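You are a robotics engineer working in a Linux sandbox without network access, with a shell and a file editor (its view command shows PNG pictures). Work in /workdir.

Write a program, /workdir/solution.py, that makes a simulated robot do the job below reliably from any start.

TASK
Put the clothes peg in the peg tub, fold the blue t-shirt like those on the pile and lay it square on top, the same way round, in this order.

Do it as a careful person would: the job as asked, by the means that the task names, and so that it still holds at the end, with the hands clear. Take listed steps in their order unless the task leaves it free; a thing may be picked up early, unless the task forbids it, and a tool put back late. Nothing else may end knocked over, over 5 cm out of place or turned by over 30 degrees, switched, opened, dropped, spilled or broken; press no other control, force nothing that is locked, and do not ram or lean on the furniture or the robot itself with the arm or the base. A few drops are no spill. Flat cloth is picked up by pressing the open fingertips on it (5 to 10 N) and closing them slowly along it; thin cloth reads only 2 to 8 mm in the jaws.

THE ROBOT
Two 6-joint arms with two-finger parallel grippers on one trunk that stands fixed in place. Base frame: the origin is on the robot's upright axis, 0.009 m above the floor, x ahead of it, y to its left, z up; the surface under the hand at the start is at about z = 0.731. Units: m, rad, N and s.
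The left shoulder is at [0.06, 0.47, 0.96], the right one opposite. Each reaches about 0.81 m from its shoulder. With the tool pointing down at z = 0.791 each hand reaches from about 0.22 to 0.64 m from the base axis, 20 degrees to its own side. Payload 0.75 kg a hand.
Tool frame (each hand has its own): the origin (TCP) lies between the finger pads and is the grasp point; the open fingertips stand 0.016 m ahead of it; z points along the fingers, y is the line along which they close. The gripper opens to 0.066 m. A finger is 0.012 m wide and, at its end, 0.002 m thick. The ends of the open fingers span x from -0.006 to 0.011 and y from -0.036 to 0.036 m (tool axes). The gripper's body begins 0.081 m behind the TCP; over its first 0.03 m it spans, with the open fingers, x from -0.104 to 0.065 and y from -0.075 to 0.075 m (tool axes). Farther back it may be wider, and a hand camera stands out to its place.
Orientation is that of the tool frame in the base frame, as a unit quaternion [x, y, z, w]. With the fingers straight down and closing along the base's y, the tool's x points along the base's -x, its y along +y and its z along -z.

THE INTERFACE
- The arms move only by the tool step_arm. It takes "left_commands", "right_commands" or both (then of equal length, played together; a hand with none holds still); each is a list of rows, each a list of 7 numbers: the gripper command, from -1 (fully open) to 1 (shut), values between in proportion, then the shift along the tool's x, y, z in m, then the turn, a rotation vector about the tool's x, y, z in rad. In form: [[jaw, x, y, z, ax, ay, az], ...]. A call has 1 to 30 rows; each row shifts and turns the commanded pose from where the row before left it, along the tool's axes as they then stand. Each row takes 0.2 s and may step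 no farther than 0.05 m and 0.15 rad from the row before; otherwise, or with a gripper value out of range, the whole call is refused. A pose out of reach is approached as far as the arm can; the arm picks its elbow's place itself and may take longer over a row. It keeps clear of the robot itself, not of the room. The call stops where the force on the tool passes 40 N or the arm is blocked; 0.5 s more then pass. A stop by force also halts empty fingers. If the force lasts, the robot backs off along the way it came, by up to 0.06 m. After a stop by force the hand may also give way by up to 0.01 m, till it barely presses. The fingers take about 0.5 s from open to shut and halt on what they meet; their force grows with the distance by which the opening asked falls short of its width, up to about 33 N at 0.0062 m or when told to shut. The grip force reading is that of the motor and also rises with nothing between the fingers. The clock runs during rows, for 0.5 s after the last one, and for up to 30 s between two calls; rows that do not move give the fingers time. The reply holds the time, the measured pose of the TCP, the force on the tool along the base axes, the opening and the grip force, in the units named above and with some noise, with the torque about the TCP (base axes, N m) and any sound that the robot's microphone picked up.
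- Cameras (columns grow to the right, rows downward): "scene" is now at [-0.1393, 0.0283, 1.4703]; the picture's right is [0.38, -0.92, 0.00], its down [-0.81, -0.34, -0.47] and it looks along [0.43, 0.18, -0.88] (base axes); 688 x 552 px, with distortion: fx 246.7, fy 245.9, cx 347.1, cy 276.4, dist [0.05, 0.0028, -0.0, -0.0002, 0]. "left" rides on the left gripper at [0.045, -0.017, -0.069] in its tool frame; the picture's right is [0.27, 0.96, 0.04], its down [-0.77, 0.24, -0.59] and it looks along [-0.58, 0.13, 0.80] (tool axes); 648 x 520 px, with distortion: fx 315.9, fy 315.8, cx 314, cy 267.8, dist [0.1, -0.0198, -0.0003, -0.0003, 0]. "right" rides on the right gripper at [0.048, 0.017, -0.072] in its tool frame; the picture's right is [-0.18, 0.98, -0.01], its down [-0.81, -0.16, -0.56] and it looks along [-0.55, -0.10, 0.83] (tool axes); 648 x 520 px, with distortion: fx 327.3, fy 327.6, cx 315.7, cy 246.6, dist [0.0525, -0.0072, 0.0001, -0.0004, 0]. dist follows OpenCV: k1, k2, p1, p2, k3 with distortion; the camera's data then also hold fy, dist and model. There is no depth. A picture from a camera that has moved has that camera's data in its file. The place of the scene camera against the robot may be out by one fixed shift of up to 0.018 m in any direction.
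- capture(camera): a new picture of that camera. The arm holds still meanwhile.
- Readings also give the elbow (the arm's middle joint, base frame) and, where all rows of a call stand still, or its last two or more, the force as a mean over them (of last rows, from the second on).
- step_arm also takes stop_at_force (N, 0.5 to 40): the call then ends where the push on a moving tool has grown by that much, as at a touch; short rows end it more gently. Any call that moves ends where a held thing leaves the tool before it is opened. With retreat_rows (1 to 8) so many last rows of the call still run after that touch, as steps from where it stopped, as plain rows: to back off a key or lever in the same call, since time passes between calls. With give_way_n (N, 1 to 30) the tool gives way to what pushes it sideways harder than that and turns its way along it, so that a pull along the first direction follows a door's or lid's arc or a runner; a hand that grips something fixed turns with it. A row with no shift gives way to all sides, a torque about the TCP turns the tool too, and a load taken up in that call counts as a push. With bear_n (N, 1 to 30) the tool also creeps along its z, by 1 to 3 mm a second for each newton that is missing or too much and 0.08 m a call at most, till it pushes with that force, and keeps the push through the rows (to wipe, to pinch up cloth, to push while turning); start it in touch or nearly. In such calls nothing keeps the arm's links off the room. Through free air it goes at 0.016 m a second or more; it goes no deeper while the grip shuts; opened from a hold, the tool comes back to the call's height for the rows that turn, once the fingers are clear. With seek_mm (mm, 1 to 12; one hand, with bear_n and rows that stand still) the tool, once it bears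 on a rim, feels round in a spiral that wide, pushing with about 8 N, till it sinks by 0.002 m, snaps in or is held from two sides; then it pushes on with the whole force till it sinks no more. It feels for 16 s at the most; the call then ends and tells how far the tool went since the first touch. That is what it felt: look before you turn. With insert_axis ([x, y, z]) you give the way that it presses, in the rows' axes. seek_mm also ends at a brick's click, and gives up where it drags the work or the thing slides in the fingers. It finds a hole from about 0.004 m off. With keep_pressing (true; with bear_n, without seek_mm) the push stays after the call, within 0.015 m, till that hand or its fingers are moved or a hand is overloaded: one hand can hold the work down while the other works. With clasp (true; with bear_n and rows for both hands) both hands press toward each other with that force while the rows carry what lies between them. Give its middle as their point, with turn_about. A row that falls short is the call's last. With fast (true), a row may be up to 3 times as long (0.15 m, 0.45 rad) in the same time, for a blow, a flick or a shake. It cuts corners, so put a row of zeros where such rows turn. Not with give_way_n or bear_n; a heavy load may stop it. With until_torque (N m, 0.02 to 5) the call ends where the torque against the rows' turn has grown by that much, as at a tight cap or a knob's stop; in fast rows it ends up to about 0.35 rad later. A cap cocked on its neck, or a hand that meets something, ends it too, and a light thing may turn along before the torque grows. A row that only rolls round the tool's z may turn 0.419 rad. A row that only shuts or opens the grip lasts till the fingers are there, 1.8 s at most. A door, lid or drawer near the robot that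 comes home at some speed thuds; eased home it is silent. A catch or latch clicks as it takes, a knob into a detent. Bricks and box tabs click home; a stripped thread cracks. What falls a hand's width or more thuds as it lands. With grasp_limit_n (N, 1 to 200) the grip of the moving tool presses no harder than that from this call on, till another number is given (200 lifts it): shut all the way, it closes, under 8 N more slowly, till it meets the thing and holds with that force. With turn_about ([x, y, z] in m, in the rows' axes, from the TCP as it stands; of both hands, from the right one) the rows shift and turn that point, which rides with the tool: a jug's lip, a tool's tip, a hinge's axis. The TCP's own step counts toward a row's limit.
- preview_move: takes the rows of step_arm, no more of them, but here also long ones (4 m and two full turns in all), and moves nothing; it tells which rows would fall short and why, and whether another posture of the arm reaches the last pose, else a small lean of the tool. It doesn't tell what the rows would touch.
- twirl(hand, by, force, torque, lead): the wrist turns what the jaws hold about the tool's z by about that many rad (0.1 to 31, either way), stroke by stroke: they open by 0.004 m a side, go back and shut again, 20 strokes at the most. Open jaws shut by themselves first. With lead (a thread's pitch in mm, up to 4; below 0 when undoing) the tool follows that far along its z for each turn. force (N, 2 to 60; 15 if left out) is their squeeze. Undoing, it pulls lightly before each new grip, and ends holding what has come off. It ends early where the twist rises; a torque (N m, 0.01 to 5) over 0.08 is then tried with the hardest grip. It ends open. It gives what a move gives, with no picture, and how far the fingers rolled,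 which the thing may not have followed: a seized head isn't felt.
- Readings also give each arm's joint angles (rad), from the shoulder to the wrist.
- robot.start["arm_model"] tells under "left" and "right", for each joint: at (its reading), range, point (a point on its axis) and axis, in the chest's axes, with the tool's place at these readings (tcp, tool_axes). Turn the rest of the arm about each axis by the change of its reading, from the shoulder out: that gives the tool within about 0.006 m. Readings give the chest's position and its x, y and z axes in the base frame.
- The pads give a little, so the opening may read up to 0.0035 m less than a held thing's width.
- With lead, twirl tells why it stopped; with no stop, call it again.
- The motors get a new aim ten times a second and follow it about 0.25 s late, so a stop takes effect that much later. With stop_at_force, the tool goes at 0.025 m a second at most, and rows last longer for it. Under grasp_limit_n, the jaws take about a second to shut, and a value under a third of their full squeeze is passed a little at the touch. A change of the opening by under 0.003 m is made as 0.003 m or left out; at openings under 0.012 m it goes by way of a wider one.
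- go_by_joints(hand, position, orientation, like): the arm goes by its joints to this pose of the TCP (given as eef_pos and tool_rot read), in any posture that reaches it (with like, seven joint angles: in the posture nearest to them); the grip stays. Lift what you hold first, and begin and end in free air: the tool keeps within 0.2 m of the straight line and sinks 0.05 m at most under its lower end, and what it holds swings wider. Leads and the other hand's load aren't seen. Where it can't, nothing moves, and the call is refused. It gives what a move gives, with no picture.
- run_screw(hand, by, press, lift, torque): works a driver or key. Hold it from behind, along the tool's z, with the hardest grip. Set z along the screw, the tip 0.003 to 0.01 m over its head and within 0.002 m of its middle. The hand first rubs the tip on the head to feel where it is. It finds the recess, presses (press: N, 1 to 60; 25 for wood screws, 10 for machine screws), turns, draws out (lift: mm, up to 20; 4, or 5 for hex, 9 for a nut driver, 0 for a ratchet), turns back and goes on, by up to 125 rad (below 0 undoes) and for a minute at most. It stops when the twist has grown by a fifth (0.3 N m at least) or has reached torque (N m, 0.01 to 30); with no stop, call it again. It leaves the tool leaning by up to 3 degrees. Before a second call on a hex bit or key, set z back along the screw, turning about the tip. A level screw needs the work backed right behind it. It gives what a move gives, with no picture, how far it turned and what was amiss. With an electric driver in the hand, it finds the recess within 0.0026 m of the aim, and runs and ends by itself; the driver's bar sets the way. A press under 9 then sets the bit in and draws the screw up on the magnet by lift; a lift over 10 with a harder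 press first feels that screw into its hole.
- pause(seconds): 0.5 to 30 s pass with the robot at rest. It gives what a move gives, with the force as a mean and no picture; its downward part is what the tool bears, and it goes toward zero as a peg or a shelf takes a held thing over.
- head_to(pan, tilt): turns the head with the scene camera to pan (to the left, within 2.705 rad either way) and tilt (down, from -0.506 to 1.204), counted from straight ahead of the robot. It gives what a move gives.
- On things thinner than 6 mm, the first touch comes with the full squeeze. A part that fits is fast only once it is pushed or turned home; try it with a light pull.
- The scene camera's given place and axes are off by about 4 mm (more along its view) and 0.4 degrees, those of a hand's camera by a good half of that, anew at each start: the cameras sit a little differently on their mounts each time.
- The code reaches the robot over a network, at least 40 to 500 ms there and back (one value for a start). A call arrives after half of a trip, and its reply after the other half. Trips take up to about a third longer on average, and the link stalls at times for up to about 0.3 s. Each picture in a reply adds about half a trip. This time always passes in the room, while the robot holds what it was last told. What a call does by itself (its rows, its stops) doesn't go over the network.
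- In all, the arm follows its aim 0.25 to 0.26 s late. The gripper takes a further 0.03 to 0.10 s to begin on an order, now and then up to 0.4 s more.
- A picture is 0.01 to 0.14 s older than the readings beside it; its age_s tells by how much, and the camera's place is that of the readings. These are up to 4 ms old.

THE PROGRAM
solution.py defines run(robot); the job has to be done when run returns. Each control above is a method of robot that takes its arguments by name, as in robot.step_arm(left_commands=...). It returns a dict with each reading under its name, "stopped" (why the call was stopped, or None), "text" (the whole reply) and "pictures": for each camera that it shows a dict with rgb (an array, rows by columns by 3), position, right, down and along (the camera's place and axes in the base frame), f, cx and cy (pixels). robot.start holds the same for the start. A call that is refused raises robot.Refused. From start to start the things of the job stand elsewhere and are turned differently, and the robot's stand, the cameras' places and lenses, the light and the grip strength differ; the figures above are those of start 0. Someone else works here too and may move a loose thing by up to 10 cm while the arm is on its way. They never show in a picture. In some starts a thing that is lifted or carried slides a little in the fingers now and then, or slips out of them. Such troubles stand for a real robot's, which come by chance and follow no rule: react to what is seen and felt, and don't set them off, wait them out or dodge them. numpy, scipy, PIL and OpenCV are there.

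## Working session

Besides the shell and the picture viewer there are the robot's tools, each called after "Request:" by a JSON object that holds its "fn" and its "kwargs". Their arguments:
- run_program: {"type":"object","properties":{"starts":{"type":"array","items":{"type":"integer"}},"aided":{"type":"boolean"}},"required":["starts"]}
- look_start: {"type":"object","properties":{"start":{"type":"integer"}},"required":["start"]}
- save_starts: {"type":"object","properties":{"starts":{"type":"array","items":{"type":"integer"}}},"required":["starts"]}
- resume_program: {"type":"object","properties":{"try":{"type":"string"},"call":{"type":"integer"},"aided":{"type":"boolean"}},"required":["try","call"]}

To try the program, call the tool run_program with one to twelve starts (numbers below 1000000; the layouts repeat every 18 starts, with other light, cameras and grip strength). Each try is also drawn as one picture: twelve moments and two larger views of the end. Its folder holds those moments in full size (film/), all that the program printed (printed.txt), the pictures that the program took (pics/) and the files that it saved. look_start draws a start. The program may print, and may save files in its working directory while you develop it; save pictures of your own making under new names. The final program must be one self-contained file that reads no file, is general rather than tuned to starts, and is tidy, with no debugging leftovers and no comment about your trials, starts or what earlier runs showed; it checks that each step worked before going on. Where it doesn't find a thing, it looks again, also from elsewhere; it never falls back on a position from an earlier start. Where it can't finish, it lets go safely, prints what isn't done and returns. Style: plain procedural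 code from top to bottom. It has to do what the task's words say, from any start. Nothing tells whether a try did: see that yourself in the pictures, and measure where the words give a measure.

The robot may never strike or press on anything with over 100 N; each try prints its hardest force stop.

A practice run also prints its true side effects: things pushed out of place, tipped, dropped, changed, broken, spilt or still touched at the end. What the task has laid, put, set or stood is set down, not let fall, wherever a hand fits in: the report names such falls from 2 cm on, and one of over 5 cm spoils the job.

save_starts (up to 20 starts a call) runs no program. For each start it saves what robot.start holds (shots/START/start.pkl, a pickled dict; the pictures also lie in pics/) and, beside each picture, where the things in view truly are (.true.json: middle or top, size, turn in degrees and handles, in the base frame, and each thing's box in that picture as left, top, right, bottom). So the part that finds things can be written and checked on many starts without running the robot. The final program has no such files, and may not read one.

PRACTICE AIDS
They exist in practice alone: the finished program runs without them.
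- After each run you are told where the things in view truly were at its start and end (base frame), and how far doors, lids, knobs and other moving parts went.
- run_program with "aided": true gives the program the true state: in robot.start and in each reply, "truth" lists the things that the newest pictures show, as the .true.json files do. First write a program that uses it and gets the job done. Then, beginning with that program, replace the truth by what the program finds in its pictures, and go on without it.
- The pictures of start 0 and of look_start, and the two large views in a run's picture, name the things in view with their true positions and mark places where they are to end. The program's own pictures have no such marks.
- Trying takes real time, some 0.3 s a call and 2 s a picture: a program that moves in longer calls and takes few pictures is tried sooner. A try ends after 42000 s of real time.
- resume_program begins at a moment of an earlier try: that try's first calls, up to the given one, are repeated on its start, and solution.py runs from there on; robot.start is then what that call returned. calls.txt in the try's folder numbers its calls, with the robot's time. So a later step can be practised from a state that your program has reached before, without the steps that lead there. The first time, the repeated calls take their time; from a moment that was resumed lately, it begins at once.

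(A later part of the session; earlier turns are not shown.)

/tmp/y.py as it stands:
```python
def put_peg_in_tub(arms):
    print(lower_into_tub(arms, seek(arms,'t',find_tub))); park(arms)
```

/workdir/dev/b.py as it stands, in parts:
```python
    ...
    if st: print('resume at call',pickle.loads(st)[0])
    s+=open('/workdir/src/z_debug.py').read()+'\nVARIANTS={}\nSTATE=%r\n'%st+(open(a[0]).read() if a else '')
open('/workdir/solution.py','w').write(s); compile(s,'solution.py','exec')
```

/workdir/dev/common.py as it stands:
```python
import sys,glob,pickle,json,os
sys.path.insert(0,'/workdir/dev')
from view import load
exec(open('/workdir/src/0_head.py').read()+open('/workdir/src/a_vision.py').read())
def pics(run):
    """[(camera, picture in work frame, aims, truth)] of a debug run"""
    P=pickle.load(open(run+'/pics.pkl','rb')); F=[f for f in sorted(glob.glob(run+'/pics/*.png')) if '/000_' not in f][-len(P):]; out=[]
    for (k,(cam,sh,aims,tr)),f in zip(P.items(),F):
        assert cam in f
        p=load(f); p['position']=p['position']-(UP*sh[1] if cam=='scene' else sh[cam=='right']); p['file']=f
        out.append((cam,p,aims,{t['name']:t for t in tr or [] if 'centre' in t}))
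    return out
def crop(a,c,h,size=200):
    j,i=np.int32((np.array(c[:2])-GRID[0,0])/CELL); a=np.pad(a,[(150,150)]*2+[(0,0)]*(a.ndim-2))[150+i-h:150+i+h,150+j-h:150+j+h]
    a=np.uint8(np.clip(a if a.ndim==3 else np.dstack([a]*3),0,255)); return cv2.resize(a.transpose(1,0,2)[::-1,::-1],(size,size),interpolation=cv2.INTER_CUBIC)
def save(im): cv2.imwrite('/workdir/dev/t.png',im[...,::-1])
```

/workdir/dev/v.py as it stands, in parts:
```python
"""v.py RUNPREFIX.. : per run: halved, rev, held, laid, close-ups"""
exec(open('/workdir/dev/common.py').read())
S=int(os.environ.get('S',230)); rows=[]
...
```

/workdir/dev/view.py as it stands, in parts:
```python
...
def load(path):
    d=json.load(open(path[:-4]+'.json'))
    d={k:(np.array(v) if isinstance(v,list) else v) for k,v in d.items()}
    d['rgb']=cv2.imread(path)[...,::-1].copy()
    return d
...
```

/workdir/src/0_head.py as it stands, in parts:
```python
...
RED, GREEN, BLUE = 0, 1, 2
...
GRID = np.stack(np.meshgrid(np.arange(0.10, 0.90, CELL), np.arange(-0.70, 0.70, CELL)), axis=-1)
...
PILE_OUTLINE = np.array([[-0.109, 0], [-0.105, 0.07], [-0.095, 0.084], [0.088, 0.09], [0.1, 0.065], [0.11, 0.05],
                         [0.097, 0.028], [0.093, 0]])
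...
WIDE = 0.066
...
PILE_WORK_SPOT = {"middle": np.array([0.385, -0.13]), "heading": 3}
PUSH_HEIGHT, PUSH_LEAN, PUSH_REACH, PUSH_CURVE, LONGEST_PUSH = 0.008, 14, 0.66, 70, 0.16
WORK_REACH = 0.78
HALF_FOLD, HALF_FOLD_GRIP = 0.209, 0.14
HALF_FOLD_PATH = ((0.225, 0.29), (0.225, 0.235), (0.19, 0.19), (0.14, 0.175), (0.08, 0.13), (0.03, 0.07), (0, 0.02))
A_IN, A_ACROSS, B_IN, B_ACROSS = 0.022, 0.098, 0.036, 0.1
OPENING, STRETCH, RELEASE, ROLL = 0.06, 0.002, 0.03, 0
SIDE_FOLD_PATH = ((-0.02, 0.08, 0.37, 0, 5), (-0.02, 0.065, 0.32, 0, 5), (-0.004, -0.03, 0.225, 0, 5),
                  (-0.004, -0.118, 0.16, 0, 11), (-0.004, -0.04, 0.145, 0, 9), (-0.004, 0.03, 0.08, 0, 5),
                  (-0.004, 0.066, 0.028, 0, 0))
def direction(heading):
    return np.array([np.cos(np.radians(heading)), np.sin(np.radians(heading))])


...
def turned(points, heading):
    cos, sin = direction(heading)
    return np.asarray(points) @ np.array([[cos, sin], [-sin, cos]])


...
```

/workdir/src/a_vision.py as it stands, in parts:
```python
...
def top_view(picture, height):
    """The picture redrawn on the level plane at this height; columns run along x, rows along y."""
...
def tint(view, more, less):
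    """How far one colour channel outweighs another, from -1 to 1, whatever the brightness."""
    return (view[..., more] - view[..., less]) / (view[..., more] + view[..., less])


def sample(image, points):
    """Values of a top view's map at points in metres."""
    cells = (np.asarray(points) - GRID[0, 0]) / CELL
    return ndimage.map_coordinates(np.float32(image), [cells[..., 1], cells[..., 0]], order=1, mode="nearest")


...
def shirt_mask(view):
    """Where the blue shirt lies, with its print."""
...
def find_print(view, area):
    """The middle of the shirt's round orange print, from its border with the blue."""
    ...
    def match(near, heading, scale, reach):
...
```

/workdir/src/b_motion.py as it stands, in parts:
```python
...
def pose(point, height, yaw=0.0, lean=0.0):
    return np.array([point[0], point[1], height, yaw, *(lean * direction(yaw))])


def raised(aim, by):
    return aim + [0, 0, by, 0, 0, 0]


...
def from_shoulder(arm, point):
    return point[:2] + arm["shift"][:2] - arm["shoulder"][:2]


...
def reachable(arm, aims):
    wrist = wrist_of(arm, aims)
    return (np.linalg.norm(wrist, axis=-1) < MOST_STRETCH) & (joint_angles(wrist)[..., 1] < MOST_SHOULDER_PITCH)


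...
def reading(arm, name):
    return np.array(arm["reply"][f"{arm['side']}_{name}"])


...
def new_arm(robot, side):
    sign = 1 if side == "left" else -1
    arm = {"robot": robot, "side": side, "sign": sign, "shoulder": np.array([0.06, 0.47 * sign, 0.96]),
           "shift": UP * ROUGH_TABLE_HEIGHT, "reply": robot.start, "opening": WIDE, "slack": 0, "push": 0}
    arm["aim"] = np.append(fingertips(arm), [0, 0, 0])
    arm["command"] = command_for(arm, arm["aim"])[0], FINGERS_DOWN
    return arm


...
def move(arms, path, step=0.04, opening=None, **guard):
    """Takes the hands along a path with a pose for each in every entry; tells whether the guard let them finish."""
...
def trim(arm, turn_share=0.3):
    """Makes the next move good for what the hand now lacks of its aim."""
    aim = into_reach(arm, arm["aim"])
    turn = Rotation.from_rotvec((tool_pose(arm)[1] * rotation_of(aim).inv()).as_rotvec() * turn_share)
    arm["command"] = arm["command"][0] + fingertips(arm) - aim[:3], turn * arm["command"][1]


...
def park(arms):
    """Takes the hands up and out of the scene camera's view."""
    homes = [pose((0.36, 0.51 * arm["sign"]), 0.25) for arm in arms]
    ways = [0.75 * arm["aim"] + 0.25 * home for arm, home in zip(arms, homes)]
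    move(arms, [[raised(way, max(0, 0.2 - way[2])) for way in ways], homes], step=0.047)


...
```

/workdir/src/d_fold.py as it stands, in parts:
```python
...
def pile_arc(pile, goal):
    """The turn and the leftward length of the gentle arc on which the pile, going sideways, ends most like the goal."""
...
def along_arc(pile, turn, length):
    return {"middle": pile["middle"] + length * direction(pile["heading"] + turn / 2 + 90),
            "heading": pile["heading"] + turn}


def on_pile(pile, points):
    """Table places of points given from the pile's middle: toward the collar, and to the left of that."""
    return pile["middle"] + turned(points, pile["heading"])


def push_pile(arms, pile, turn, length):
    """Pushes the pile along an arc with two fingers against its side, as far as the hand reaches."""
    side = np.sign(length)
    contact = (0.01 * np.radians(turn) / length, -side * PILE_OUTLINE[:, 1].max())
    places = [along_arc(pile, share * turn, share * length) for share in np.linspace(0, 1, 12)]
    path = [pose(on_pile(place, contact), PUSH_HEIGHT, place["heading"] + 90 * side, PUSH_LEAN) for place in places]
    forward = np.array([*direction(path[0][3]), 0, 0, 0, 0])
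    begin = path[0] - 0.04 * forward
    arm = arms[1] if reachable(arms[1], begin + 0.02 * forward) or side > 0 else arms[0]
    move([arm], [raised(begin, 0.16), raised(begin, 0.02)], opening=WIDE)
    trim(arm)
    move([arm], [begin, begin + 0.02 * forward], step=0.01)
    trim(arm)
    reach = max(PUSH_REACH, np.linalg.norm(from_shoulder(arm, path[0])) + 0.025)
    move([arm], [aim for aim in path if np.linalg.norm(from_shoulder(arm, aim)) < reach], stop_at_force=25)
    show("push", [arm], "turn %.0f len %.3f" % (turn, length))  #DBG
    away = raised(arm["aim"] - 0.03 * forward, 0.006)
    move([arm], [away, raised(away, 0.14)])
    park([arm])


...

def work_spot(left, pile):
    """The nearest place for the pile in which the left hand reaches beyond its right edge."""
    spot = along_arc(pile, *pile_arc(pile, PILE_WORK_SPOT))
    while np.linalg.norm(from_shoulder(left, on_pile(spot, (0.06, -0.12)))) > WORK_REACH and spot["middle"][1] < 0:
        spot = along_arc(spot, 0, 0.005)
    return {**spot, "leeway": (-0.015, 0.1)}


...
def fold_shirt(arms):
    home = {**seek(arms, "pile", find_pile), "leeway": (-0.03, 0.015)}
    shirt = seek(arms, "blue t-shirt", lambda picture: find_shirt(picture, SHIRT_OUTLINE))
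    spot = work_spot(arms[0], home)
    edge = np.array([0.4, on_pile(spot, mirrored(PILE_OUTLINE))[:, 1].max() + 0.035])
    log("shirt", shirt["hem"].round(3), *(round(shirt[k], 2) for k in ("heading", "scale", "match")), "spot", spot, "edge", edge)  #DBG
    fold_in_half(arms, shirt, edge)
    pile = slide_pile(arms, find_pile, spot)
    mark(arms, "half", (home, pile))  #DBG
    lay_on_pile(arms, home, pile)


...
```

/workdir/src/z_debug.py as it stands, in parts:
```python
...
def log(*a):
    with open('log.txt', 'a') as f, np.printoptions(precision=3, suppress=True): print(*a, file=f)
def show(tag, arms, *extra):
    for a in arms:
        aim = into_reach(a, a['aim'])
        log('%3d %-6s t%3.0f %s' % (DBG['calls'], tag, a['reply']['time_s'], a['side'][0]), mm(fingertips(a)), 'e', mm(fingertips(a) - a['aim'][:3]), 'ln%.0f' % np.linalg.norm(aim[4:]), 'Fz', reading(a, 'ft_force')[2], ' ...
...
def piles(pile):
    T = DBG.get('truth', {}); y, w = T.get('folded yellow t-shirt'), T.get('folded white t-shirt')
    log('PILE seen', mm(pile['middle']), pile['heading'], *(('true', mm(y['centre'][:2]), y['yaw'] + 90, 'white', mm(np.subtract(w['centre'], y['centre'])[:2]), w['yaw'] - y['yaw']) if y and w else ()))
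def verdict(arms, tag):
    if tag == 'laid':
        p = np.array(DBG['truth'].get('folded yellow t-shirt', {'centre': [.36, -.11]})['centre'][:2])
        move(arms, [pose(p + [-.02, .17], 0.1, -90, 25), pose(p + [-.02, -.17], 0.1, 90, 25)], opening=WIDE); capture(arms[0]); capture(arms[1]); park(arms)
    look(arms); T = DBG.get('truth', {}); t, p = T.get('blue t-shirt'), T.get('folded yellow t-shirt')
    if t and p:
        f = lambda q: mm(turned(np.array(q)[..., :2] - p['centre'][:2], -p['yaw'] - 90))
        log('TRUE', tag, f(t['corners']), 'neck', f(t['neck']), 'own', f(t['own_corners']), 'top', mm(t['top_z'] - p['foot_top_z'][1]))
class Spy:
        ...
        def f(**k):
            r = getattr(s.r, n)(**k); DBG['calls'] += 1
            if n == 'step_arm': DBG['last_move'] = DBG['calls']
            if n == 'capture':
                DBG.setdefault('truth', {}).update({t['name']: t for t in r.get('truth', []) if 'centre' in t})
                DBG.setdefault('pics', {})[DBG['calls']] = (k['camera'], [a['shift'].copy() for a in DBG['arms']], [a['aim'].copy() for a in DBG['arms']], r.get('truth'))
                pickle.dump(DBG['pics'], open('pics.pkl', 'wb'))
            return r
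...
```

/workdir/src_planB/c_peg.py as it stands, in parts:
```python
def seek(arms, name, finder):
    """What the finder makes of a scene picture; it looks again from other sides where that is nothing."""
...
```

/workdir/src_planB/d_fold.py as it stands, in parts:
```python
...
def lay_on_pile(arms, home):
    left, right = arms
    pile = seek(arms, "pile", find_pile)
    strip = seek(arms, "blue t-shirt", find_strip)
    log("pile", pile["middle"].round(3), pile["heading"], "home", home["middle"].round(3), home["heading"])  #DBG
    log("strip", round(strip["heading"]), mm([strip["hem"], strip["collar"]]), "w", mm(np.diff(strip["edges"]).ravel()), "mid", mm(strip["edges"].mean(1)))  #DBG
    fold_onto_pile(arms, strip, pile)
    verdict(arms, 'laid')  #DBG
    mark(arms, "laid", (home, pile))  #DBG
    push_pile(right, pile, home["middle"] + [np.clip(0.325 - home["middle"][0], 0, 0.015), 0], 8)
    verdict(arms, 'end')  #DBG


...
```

View /workdir/dev/t.png

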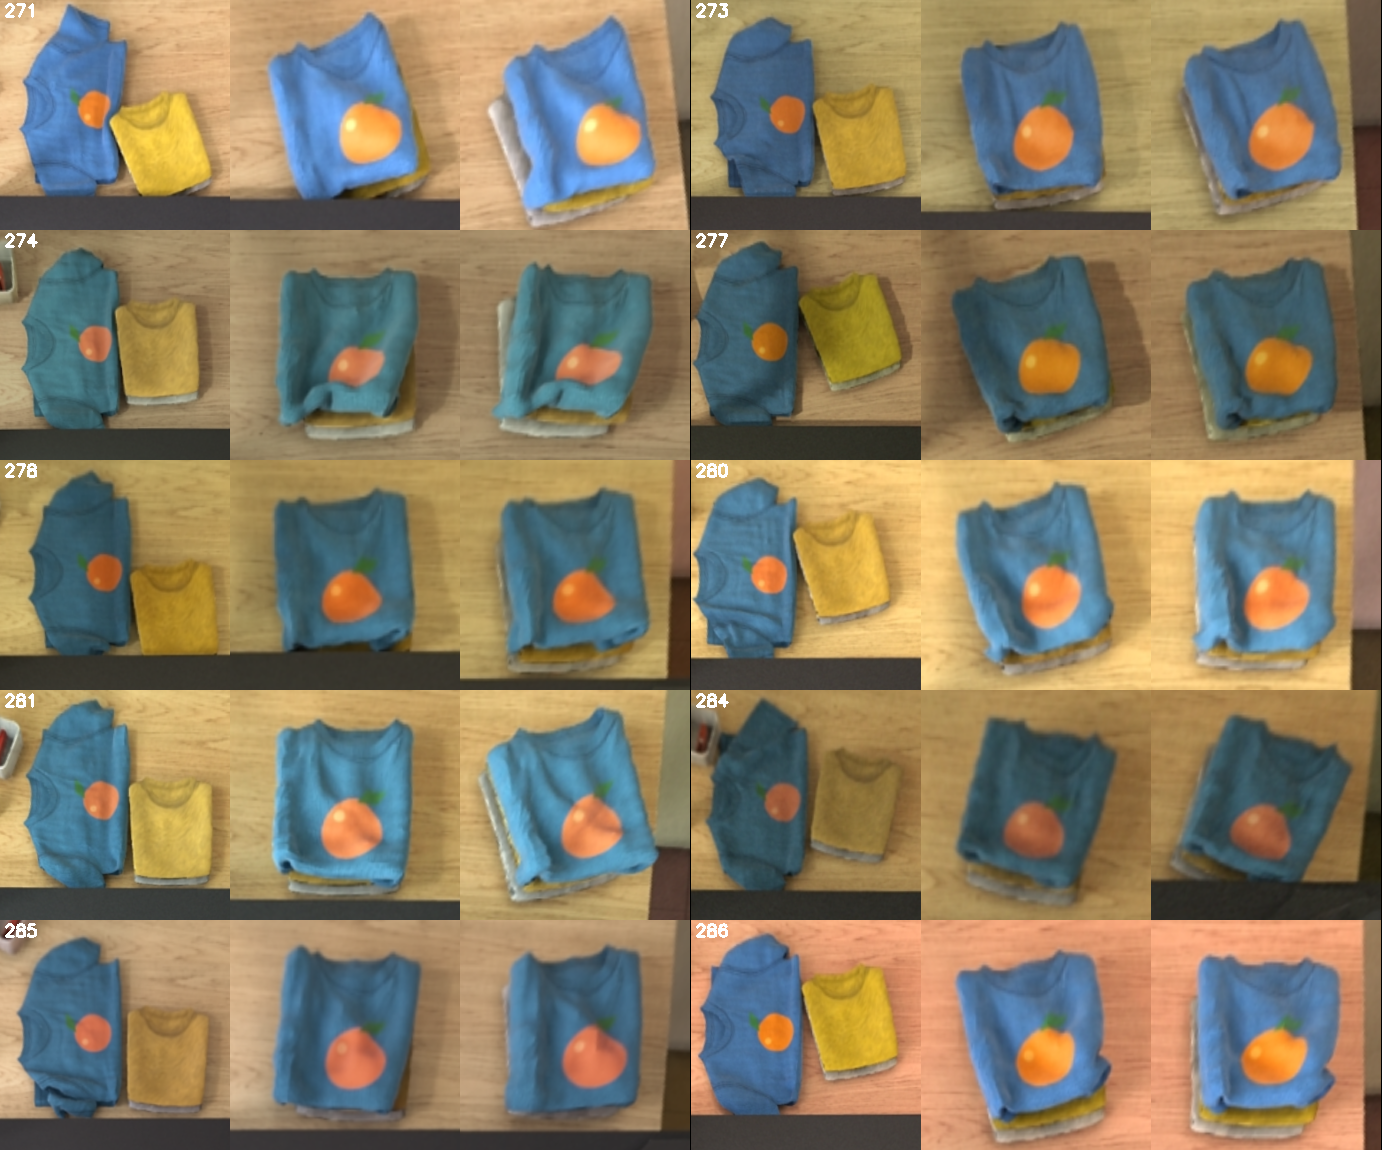

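```bash
cd /workdir && cat > dev/cu.py <<'E'
import sys,glob,cv2,numpy as np,os
S=int(os.environ.get('S',330)); ims=[]
for run in sorted(sum([glob.glob('/workdir/runs/'+a+'*') for a in sys.argv[1:]],[])):
    for c in os.environ.get('K','left right').split():
        im=cv2.imread(sorted(glob.glob(f'{run}/pics/*_{c}.png'))[-1]); im=cv2.resize(im,(S,S*4//5),interpolation=cv2.INTER_AREA); cv2.putText(im,run.split('start')[-1]+c[0],(4,16),0,.55,(255,255,255),2); ims.append(im)
C=int(os.environ.get('C',4)); ims+=[0*ims[0]]*(-len(ims)%C)
cv2.imwrite('/workdir/dev/t.png',np.vstack([np.hstack(ims[i:i+C]) for i in range(0,len(ims),C)]))
E
python3 dev/cu.py 026_start281 026_start274 026_start278 026_start285; for d in runs/026*; do echo -n "${d##*start} "; grep -E 'push|PILE' $d/log.txt | sed -E 's/.*white (\[.*\]).*/W\1/; s/.*push +t *[0-9]+ (.) \[.*, (.*)\] e .* ln(..) Fz ([^ ]*) .*/\1\3:h\2,F\4/' | tr -d ' ' | tr '\n' ' '; echo; done
```

```text
271 W[-1,8] r14:h10,F0.6 W[0,1] r14:h10,F0.7 W[0,1] W[2,4] r14:h14,F4.2 W[-2,12] r14:h15,F5.3 W[-3,26] r14:h13,F1.9 W[-4,26] 
273 W[-2,9] r14:h9,F-1.0 W[1,2] r14:h10,F0.3 W[1,2] W[1,2] l18:h11,F1.8 W[2,6] r14:h9,F-1.9 W[1,7] 
274 W[-1,-2] r14:h12,F0.6 W[0,-2] r14:h9,F0.8 W[0,-2] W[-1,0] l20:h8,F4.3 W[-3,6] r14:h17,F5.2 W[-3,19] 
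277 W[-1,9] r14:h12,F0.3 W[1,1] r14:h9,F1.0 W[1,1] W[1,0] l17:h5,F0.5 W[0,9] r14:h8,F-0.5 W[1,10] 
278 W[1,6] r14:h9,F0.7 W[1,2] r14:h8,F0.6 W[1,2] W[1,2] r14:h5,F-0.7 W[0,7] r14:h13,F3.4 W[1,8] 
280 W[-2,4] r14:h10,F-0.1 W[2,4] r14:h10,F1.7 W[2,4] W[3,1] l19:h10,F0.4 W[4,7] l25:h8,F7.2 W[5,4] r14:h10,F-1.4 W[4,5] 
281 W[-2,4] r14:h8,F-0.5 W[1,2] r14:h10,F-0.3 W[1,2] W[1,1] l15:h10,F1.4 W[3,5] r14:h9,F-1.0 W[2,7] r14:h8,F-2.6 W[1,3] 
284 W[-2,-1] r14:h9,F0.9 W[-5,-8] r14:h10,F1.4 W[-4,-7] r14:h9,F0.8 W[-4,-7] W[-3,-4] l21:h14,F10.0 W[-2,-4] r14:h9,F0.7 W[-1,0] r14:h9,F-0.6 W[0,0] 
285 W[1,4] r14:h9,F0.8 W[1,0] r14:h8,F0.9 W[1,0] W[2,-2] l18:h10,F2.5 W[2,6] r14:h11,F-1.6 W[1,11] 
286 W[0,6] r14:h12,F1.7 W[0,2] r14:h11,F1.4 W[0,2] W[-1,3] l18:h11,F0.9 W[-1,6] r14:h9,F-1.9 W[-2,1] r14:h10,F-2.3 W[-1,2] 
```

View /workdir/dev/t.png

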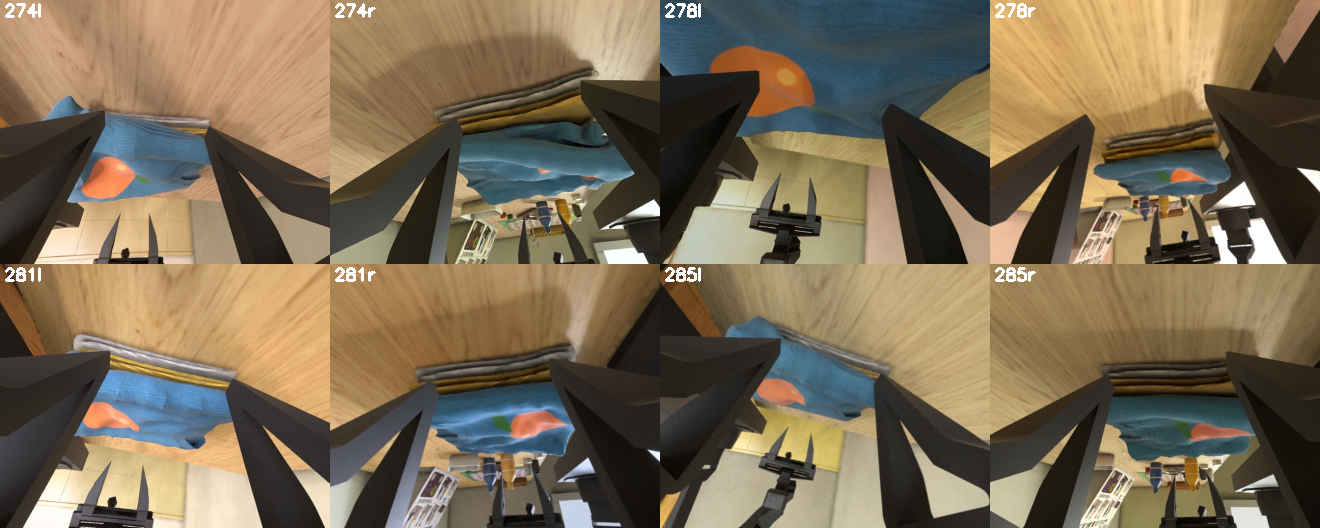

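```bash
cd /workdir
cat > dev/m.py <<'E'
"""m.py RUNPREFIX.. : packet outline in the pile's frame right after the lay"""
exec(open('/workdir/dev/common.py').read())
import ast
S=int(os.environ.get('S',220)); ims=[]; D=[]
for run in sorted(sum([glob.glob('/workdir/runs/'+a+'*') for a in sys.argv[1:]],[])):
    if not os.path.exists(run+'/laid.pkl'): print(run,'no lay'); continue
    P=pics(run); K=list(pickle.load(open(run+'/pics.pkl','rb'))); b,_,(home,pile)=pickle.load(open(run+'/laid.pkl','rb'))
    p=[p for k,p in zip(K,P) if p[0]=='scene' and k>b][0]
    v=top_view(p[1],.058); m=shirt_mask(v); q=turned(GRID[m]-pile['middle'],-pile['heading'])*1000
    L=open(run+'/log.txt').read(); var=re.search('variant (.*)',L)[1]; top=re.search('TRUE laid.*top (.*)',L); top=int(top[1]) if top else 0
    ed=lambda ax,c:(lambda z:(z.min(),z.max()) if len(z) else (0,0))(q[abs(q[:,ax]-c)<8,1-ax])
    sides=np.array([ed(0,c) for c in(-80,-10,65)]); ends=np.array([ed(1,c) for c in(-50,0,60)])
    fill=len(q)*4/np.prod(cv2.minAreaRect(np.float32(q))[1]); pr=find_print(top_view(p[1],.07),ndimage.binary_dilation(m))
    o=(tint(v,RED,BLUE)>.25)&m; pr=turned(GRID[o].mean(0)-pile['middle'],-pile['heading'])*1000
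    row=np.r_[sides[:,0],sides[:,1],ends[:,0],ends[:,1],pr,fill*100,top]; D.append((run,var,row)); r=np.int32(row.round())
    print(run.split('start')[-1],'R',r[:3],'L',r[3:6],'N',r[6:9],'F',r[9:12],'pr',r[12:14],'fill',r[14],'top',top,var.replace("'",'').replace(' ','') if var!='None' and os.environ.get('V') else '')
    g=np.linspace(.15,-.15,S); pts=pile['middle']+turned(np.stack(np.meshgrid(g,g,indexing='ij'),-1),pile['heading'])
    im=np.uint8(np.clip(np.dstack([sample(v[...,c],pts) for c in range(3)]),0,255)); f=lambda x:int((.15-x)/.3*S)
    cv2.rectangle(im,(f(.0945),f(.1145)),(f(-.0945),f(-.1145)),(255,255,255),1); cv2.putText(im,run.split('start')[-1]+' %d'%top,(4,16),0,.55,(255,255,255),2); ims.append(im)
A=np.array([d[2] for d in D]); print('mean',np.int32(A.mean(0).round()),'\nsd  ',np.int32(A.std(0).round())); pickle.dump(D,open('/tmp/m.pkl','wb'))
C=int(os.environ.get('C',6)); ims+=[0*ims[0]]*(-len(ims)%C); save(np.vstack([np.hstack(ims[i:i+C]) for i in range(0,len(ims),C)]))
E
V=1 C=5 python3 dev/m.py 026; for d in runs/026*; do echo -n "${d##*start} "; grep -E ' (close|raise|carry) ' $d/log.txt | sed -E 's/ *[0-9]+ (..).* t *[0-9]+ (.) .* w /\2/' | tr '\n' ' '; echo; done
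```

```text
271 R [-64 -78 -81] L [110 105  96] N [-109 -104 -105] F [113 102 108] pr [-36 -12] fill 87 top 43 
273 R [-71 -83 -83] L [ 95 101  98] N [-123 -112 -105] F [107  94 105] pr [-42   4] fill 87 top 40 
274 R [-53 -80 -89] L [111 109 102] N [ -99 -101  -96] F [93 85 98] pr [-36   3] fill 83 top 58 {B_IN:0.05}
277 R [-73 -86 -90] L [101 106 101] N [-125 -117 -110] F [ 93  85 100] pr [-47   4] fill 89 top 47 {B_IN:0.05}
278 R [-81 -84 -85] L [104 105 100] N [-113 -102 -105] F [106  96 103] pr [-38   4] fill 88 top 55 
280 R [-80 -82 -84] L [104 109 108] N [-111 -113 -110] F [107  95 108] pr [-40   1] fill 91 top 47 {B_IN:0.05}
281 R [-86 -90 -90] L [102  98  96] N [-130 -114 -108] F [96 92 98] pr [-45  -7] fill 88 top 44 
284 R [-83 -91 -94] L [95 95 92] N [-119 -108 -107] F [99 92 95] pr [-45  -7] fill 90 top 43 {B_IN:0.05}
285 R [-68 -80 -87] L [108 107 102] N [-126 -119 -123] F [99 88 95] pr [-49  -3] fill 90 top 36 {B_IN:0.05}
286 R [-84 -92 -97] L [92 99 97] N [ -98 -101 -106] F [105 101 109] pr [-31  -3] fill 89 top 55 
mean [ -74  -85  -88  102  104   99 -115 -109 -108  102   93  102  -41   -2
   88   47] 
sd   [10  5  5  6  5  4 11  6  7  6  6  5  5  5  2  7]
271 l4.4 r3.7 l4.1 r3.7 l4.1 r3.4 l4.1 r3.4 l6.1 r6.8 l5.4 r6.5 l5.4 r6.5 l5.4 r6.5 l5.4 r6.5 l5.4 r6.5 
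273 l7.8 r3.7 l3.3 r3.3 l3.0 r3.3 l3.0 r3.3 l8.1 r6.3 l7.4 r5.9 l7.4 r5.9 l7.4 r5.9 l7.4 r5.9 l7.0 r5.9 
274 l5.9 r3.5 l3.1 r3.5 l3.1 r3.5 l3.1 r3.1 l6.6 r7.0 l6.6 r7.0 l6.6 r7.0 l6.6 r6.6 l6.6 r6.6 l6.2 r6.6 
277 l3.4 r6.5 l3.4 r3.2 l3.4 r3.2 l3.4 r3.0 l8.3 r7.5 l7.3 r7.2 l7.3 r7.0 l7.3 r7.0 l7.3 r7.0 l7.3 r7.0 
278 l3.3 r5.5 l3.3 r4.6 l3.3 r3.3 l3.3 r3.3 l5.9 r7.3 l5.7 r7.3 l5.7 r7.0 l5.7 r6.8 l5.5 r6.8 l5.5 r6.8 
280 l3.2 r7.8 l3.2 r3.5 l3.0 r3.5 l3.0 r3.2 l6.4 r6.9 l6.2 r6.4 l6.2 r6.4 l6.2 r6.4 l6.2 r6.4 l5.1 r6.4 
281 l6.7 r6.1 l3.2 r3.1 l3.1 r3.1 l3.1 r3.1 l6.5 r7.2 l6.3 r7.0 l6.1 r7.0 l6.1 r6.8 l6.1 r6.8 l5.4 r6.8 
284 l4.0 r3.2 l4.0 r3.1 l3.8 r3.2 l3.8 r3.1 l7.4 r7.1 l7.3 r7.0 l7.1 r7.0 l7.0 r6.7 l7.0 r6.6 l7.0 r6.6 
285 l7.1 r3.5 l3.2 r3.5 l3.0 r3.5 l3.0 r3.5 l8.5 r7.6 l8.5 r6.9 l8.3 r6.7 l7.6 r6.7 l7.6 r6.7 l7.4 r6.7 
286 l7.5 r7.5 l3.0 r3.2 l3.0 r3.1 l3.0 r2.9 l6.6 r6.8 l6.5 r6.5 l6.5 r6.5 l6.4 r6.4 l6.4 r6.4 l6.2 r6.4 
```

View /workdir/dev/t.png

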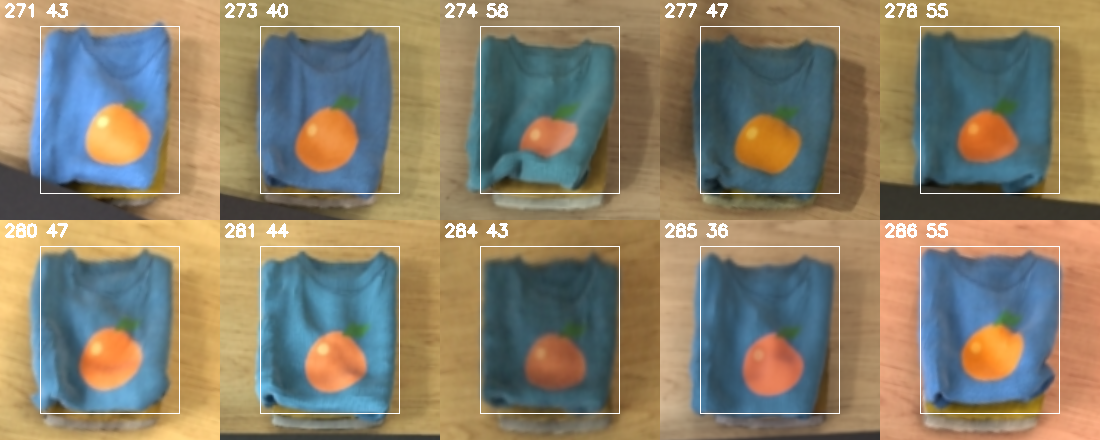

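```bash
cd /workdir && cat > dev/p.py <<'E'
import sys,glob,re
for run in sorted(sum([glob.glob('/workdir/runs/'+a+'*') for a in sys.argv[1:]],[])):
    out=[];last=None;pu=None
    for l in open(run+'/log.txt'):
        m=re.match(r'PILE seen \[(-?\d+), (-?\d+)\] (-?\d+)(.*white \[.*, (-?\d+)\])?',l)
        if m:
            h=int(m[3])
            if pu: out.append('%s h%s F%.0f t%+d b%+d>(%s,%s,%d) w%s'%(pu[1],pu[2],float(pu[3]),int(pu[4]),h-last-int(pu[4]),m[1],m[2],h,m[5] or ''))
            last=h;pu=None
        m=re.search(r'push +t *\d+ (.) \[.*, (-?\d+)\] e .*Fz (\S+).*turn (-?\d+)',l)
        if m: pu=m
    print(run.split('start')[-1],' | '.join(out))
E
python3 dev/p.py 026
```

```text
271 r h10 F1 t-7 b+11>(346,-172,18) w1 | r h10 F1 t-6 b+9>(312,-74,21) w1 | r h14 F4 t-4 b+3>(358,-161,20) w12 | r h15 F5 t-10 b+3>(393,-274,13) w26 | r h13 F2 t+0 b+1>(398,-289,14) w26
273 r h9 F-1 t-7 b+4>(358,-206,15) w2 | r h10 F0 t-7 b+4>(332,-92,12) w2 | l h11 F2 t+3 b-3>(357,-212,12) w6 | r h9 F-2 t+7 b+0>(390,-328,19) w7
274 r h12 F1 t+5 b+5>(376,-184,1) w-2 | r h9 F1 t-2 b+5>(372,-66,4) w-2 | l h8 F4 t-7 b+4>(377,-186,1) w6 | r h17 F5 t-9 b+7>(379,-308,-1) w19
277 r h12 F0 t+2 b+2>(450,-180,18) w1 | r h9 F1 t+1 b+1>(414,-70,20) w1 | l h5 F0 t-4 b-2>(441,-163,14) w9 | r h8 F-0 t+0 b+0>(473,-298,14) w10
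278 r h9 F1 t-9 b+10>(314,-224,5) w2 | r h8 F1 t-7 b+8>(306,-104,6) w2 | r h5 F-1 t-2 b+5>(325,-235,9) w7 | r h13 F3 t-8 b+6>(343,-356,7) w8
280 r h10 F-0 t+6 b+0>(428,-184,8) w4 | r h10 F2 t+6 b+1>(404,-54,15) w4 | l h10 F0 t-7 b-3>(418,-161,5) w7 | l h8 F7 t-1 b-3>(417,-188,1) w4 | r h10 F-1 t+4 b-4>(420,-333,1) w5
281 r h8 F-0 t-11 b+4>(342,-260,9) w2 | r h10 F-0 t-11 b+2>(328,-94,0) w2 | l h10 F1 t+5 b-3>(330,-206,2) w5 | r h9 F-1 t+8 b-1>(342,-315,9) w7 | r h8 F-3 t+8 b+1>(370,-424,18) w3
284 r h9 F1 t+1 b-2>(328,-298,-15) w-8 | r h10 F1 t+3 b-1>(360,-190,-13) w-7 | r h9 F1 t+3 b-3>(388,-80,-13) w-7 | l h14 F10 t-2 b+2>(376,-165,-13) w-4 | r h9 F1 t-3 b-6>(337,-284,-22) w0 | r h9 F-1 t+7 b-6>(292,-396,-21) w0
285 r h9 F1 t-6 b+6>(330,-216,0) w0 | r h8 F1 t-9 b+6>(332,-84,-3) w0 | l h10 F2 t+1 b+3>(326,-212,1) w6 | r h11 F-2 t-1 b+6>(335,-351,6) w11
286 r h12 F2 t+4 b-1>(432,-202,8) w2 | r h11 F1 t+7 b-2>(414,-72,13) w2 | l h11 F1 t-6 b+1>(431,-168,8) w6 | r h9 F-2 t-2 b-6>(438,-252,0) w1 | r h10 F-2 t+5 b-5>(437,-336,0) w2
```

```bash
cd /workdir && python3 - <<'E'
import re
p='/workdir/src/d_fold.py'; s=open(p).read()
a=s.index('def push_pile'); b=s.index('def work_spot')
s=s[:a]+'''def push_path(pile, turn, length):
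    """Poses of two fingers against the pile's side while it goes along an arc."""
    side = np.sign(length)
    contact = (0.01 * np.radians(turn) / length, -side * PILE_OUTLINE[:, 1].max())
    places = [along_arc(pile, share * turn, share * length) for share in np.linspace(0, 1, 10)]
    return np.array([pose(on_pile(place, contact), PUSH_HEIGHT, place["heading"] + side * PILE_SIDE_NORMAL, PUSH_LEAN)
                     for place in places])


def push(arm, path):
    """Comes down beside the pile and follows the path as far as the hand reaches; gives its last pose on it."""
    forward = np.array([*direction(path[0, 3]), 0, 0, 0, 0])
    path = path - [0, 0, 0, arm["twist"], 0, 0]
    begin = path[0] - 0.04 * forward
    move([arm], [raised(begin, 0.16), raised(begin, 0.02)], opening=WIDE)
    trim(arm)
    move([arm], [begin, begin + 0.02 * forward], step=0.01)
    trim(arm)
    reach = max(PUSH_REACH, np.linalg.norm(from_shoulder(arm, path[0])) + 0.025)
    move([arm], [aim for aim in path if np.linalg.norm(from_shoulder(arm, aim)) < reach], stop_at_force=25)
    show("push", [arm], "turn %.0f" % (arm["aim"][3] - path[0, 3]))  #DBG
    end = arm["aim"]
    move([arm], [raised(end - 0.03 * forward, height) for height in (0.006, 0.14)])
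    park([arm])
    return end


def slide_pile(arms, finder, goal):
    """Slides the pile sideways to the goal in short pushes, looking after each; gives where it then lies."""
    left, right = arms
    pile = seek(arms, "pile", finder)
    for _ in range(10):
        turn, length = pile_arc(pile, goal)
        piles(pile)  #DBG
        if goal["leeway"][0] < -length < goal["leeway"][1]:
            return pile
        pushes = np.ceil(abs(length) / LONGEST_PUSH)
        path = push_path(pile, turn / pushes, length / pushes)
        arm = right if length > 0 or reachable(right, path[0] + [0, 0.02, 0, 0, 0, 0]) else left
        end = push(arm, path)
        pile = seek(arms, "pile", finder)
        # The pile's side lines up with the fingers, which shows how far the hand is truly turned from its reading.
        twist = pile["heading"] + np.sign(length) * PILE_SIDE_NORMAL - end[3]
        arm["twist"] += 0.8 * (np.clip(twist, -12, 12) - arm["twist"])
    raise RuntimeError("the pile could not be slid to its place")


def home_spot(right, pile):
    """The pile's own place, a little farther out if a shirt on it would touch the robot's stand there."""
    nearest = on_pile(pile, [(-0.125, 0.085), (-0.125, -0.085)])[:, 0].min() + right["shift"][0]
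    return {**pile, "middle": pile["middle"] + [np.clip(STAND_CLEARANCE - nearest, 0, 0.024), 0], "leeway": (-0.03, 0.015)}


'''+s[b:]
s=s.replace('''home = {**seek(arms, "pile", find_pile), "leeway": (-0.03, 0.015)}
''','''pile = seek(arms, "pile", find_pile)
''').replace('''    spot = work_spot(arms[0], home)
''','''    spot, home = work_spot(arms[0], pile), home_spot(arms[1], pile)
''').replace('''"spot", spot, "edge", edge)''','''"spot", spot, "edge", edge, "shifts", [a["shift"] for a in arms])''')
open(p,'w').write(s)
p='/workdir/src/b_motion.py'; s=open(p).read()
s=s.replace('"slack": 0, "push": 0}','"slack": 0, "push": 0, "twist": 0}')
open(p,'w').write(s)
p='/workdir/src/0_head.py'; s=open(p).read()
s=s.replace('0.008, 14, 0.66, 70, 0.16','0.008, 17, 0.665, 70, 0.12\nPILE_SIDE_NORMAL, STAND_CLEARANCE = 88, 0.197').replace('HALF_FOLD_GRIP = 0.209','HALF_FOLD_GRIP = 0.205')
open(p,'w').write(s)
p='/workdir/src/z_debug.py'; s=open(p).read()
s=re.sub(r"    if tag == 'laid':\n.*\n.*\n",'',s)
open(p,'w').write(s)
E
cat > /tmp/x.py <<'E'
_g=[1,1,-1,1,1,1,-1,-1,-1,1,-1]; _PB=np.array([np.roll(_g,k) for k in range(11)]+[[-1]*11])
def _var(u):
    t0,st,bi,h,al,ba,hb,t1=np.array([6.5,.005,.05,.162,-.003,.106,0,9.5])+u[:8]*[3.5,.003,.01,.012,.015,.006,.012,4.5]
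    return dict(U=u[:8].tolist(),STRETCH=st,B_IN=bi,B_ACROSS=ba,SIDE_FOLD_PATH=((-.02,.075,.37,3,t0),(-.02,.06,.32,3,t0),(al/2,-.035,.225,4,t0),(al,-.124,h,6,t1),(al/2,-.046,.143+hb,4,.8*t1),(-.002,.022,.082+hb,2,.45*t1),(-.002,.058,.028,2,0)))
VARIANTS={s:_var(u) for s,u in zip([288,289,290,292,293,294,296,297,300,301,302,305],_PB)}
E
cat /tmp/e.py /tmp/x.py > /tmp/y.py; python3 dev/b.py /tmp/y.py; python3 dev/dry.py runs/019_start121 | grep -v drawn | tail -3 | cut -c1-200; python3 dev/b.py /tmp/x.py
```

```text
FAILED the pile could not be slid to its place
end wall 12
```

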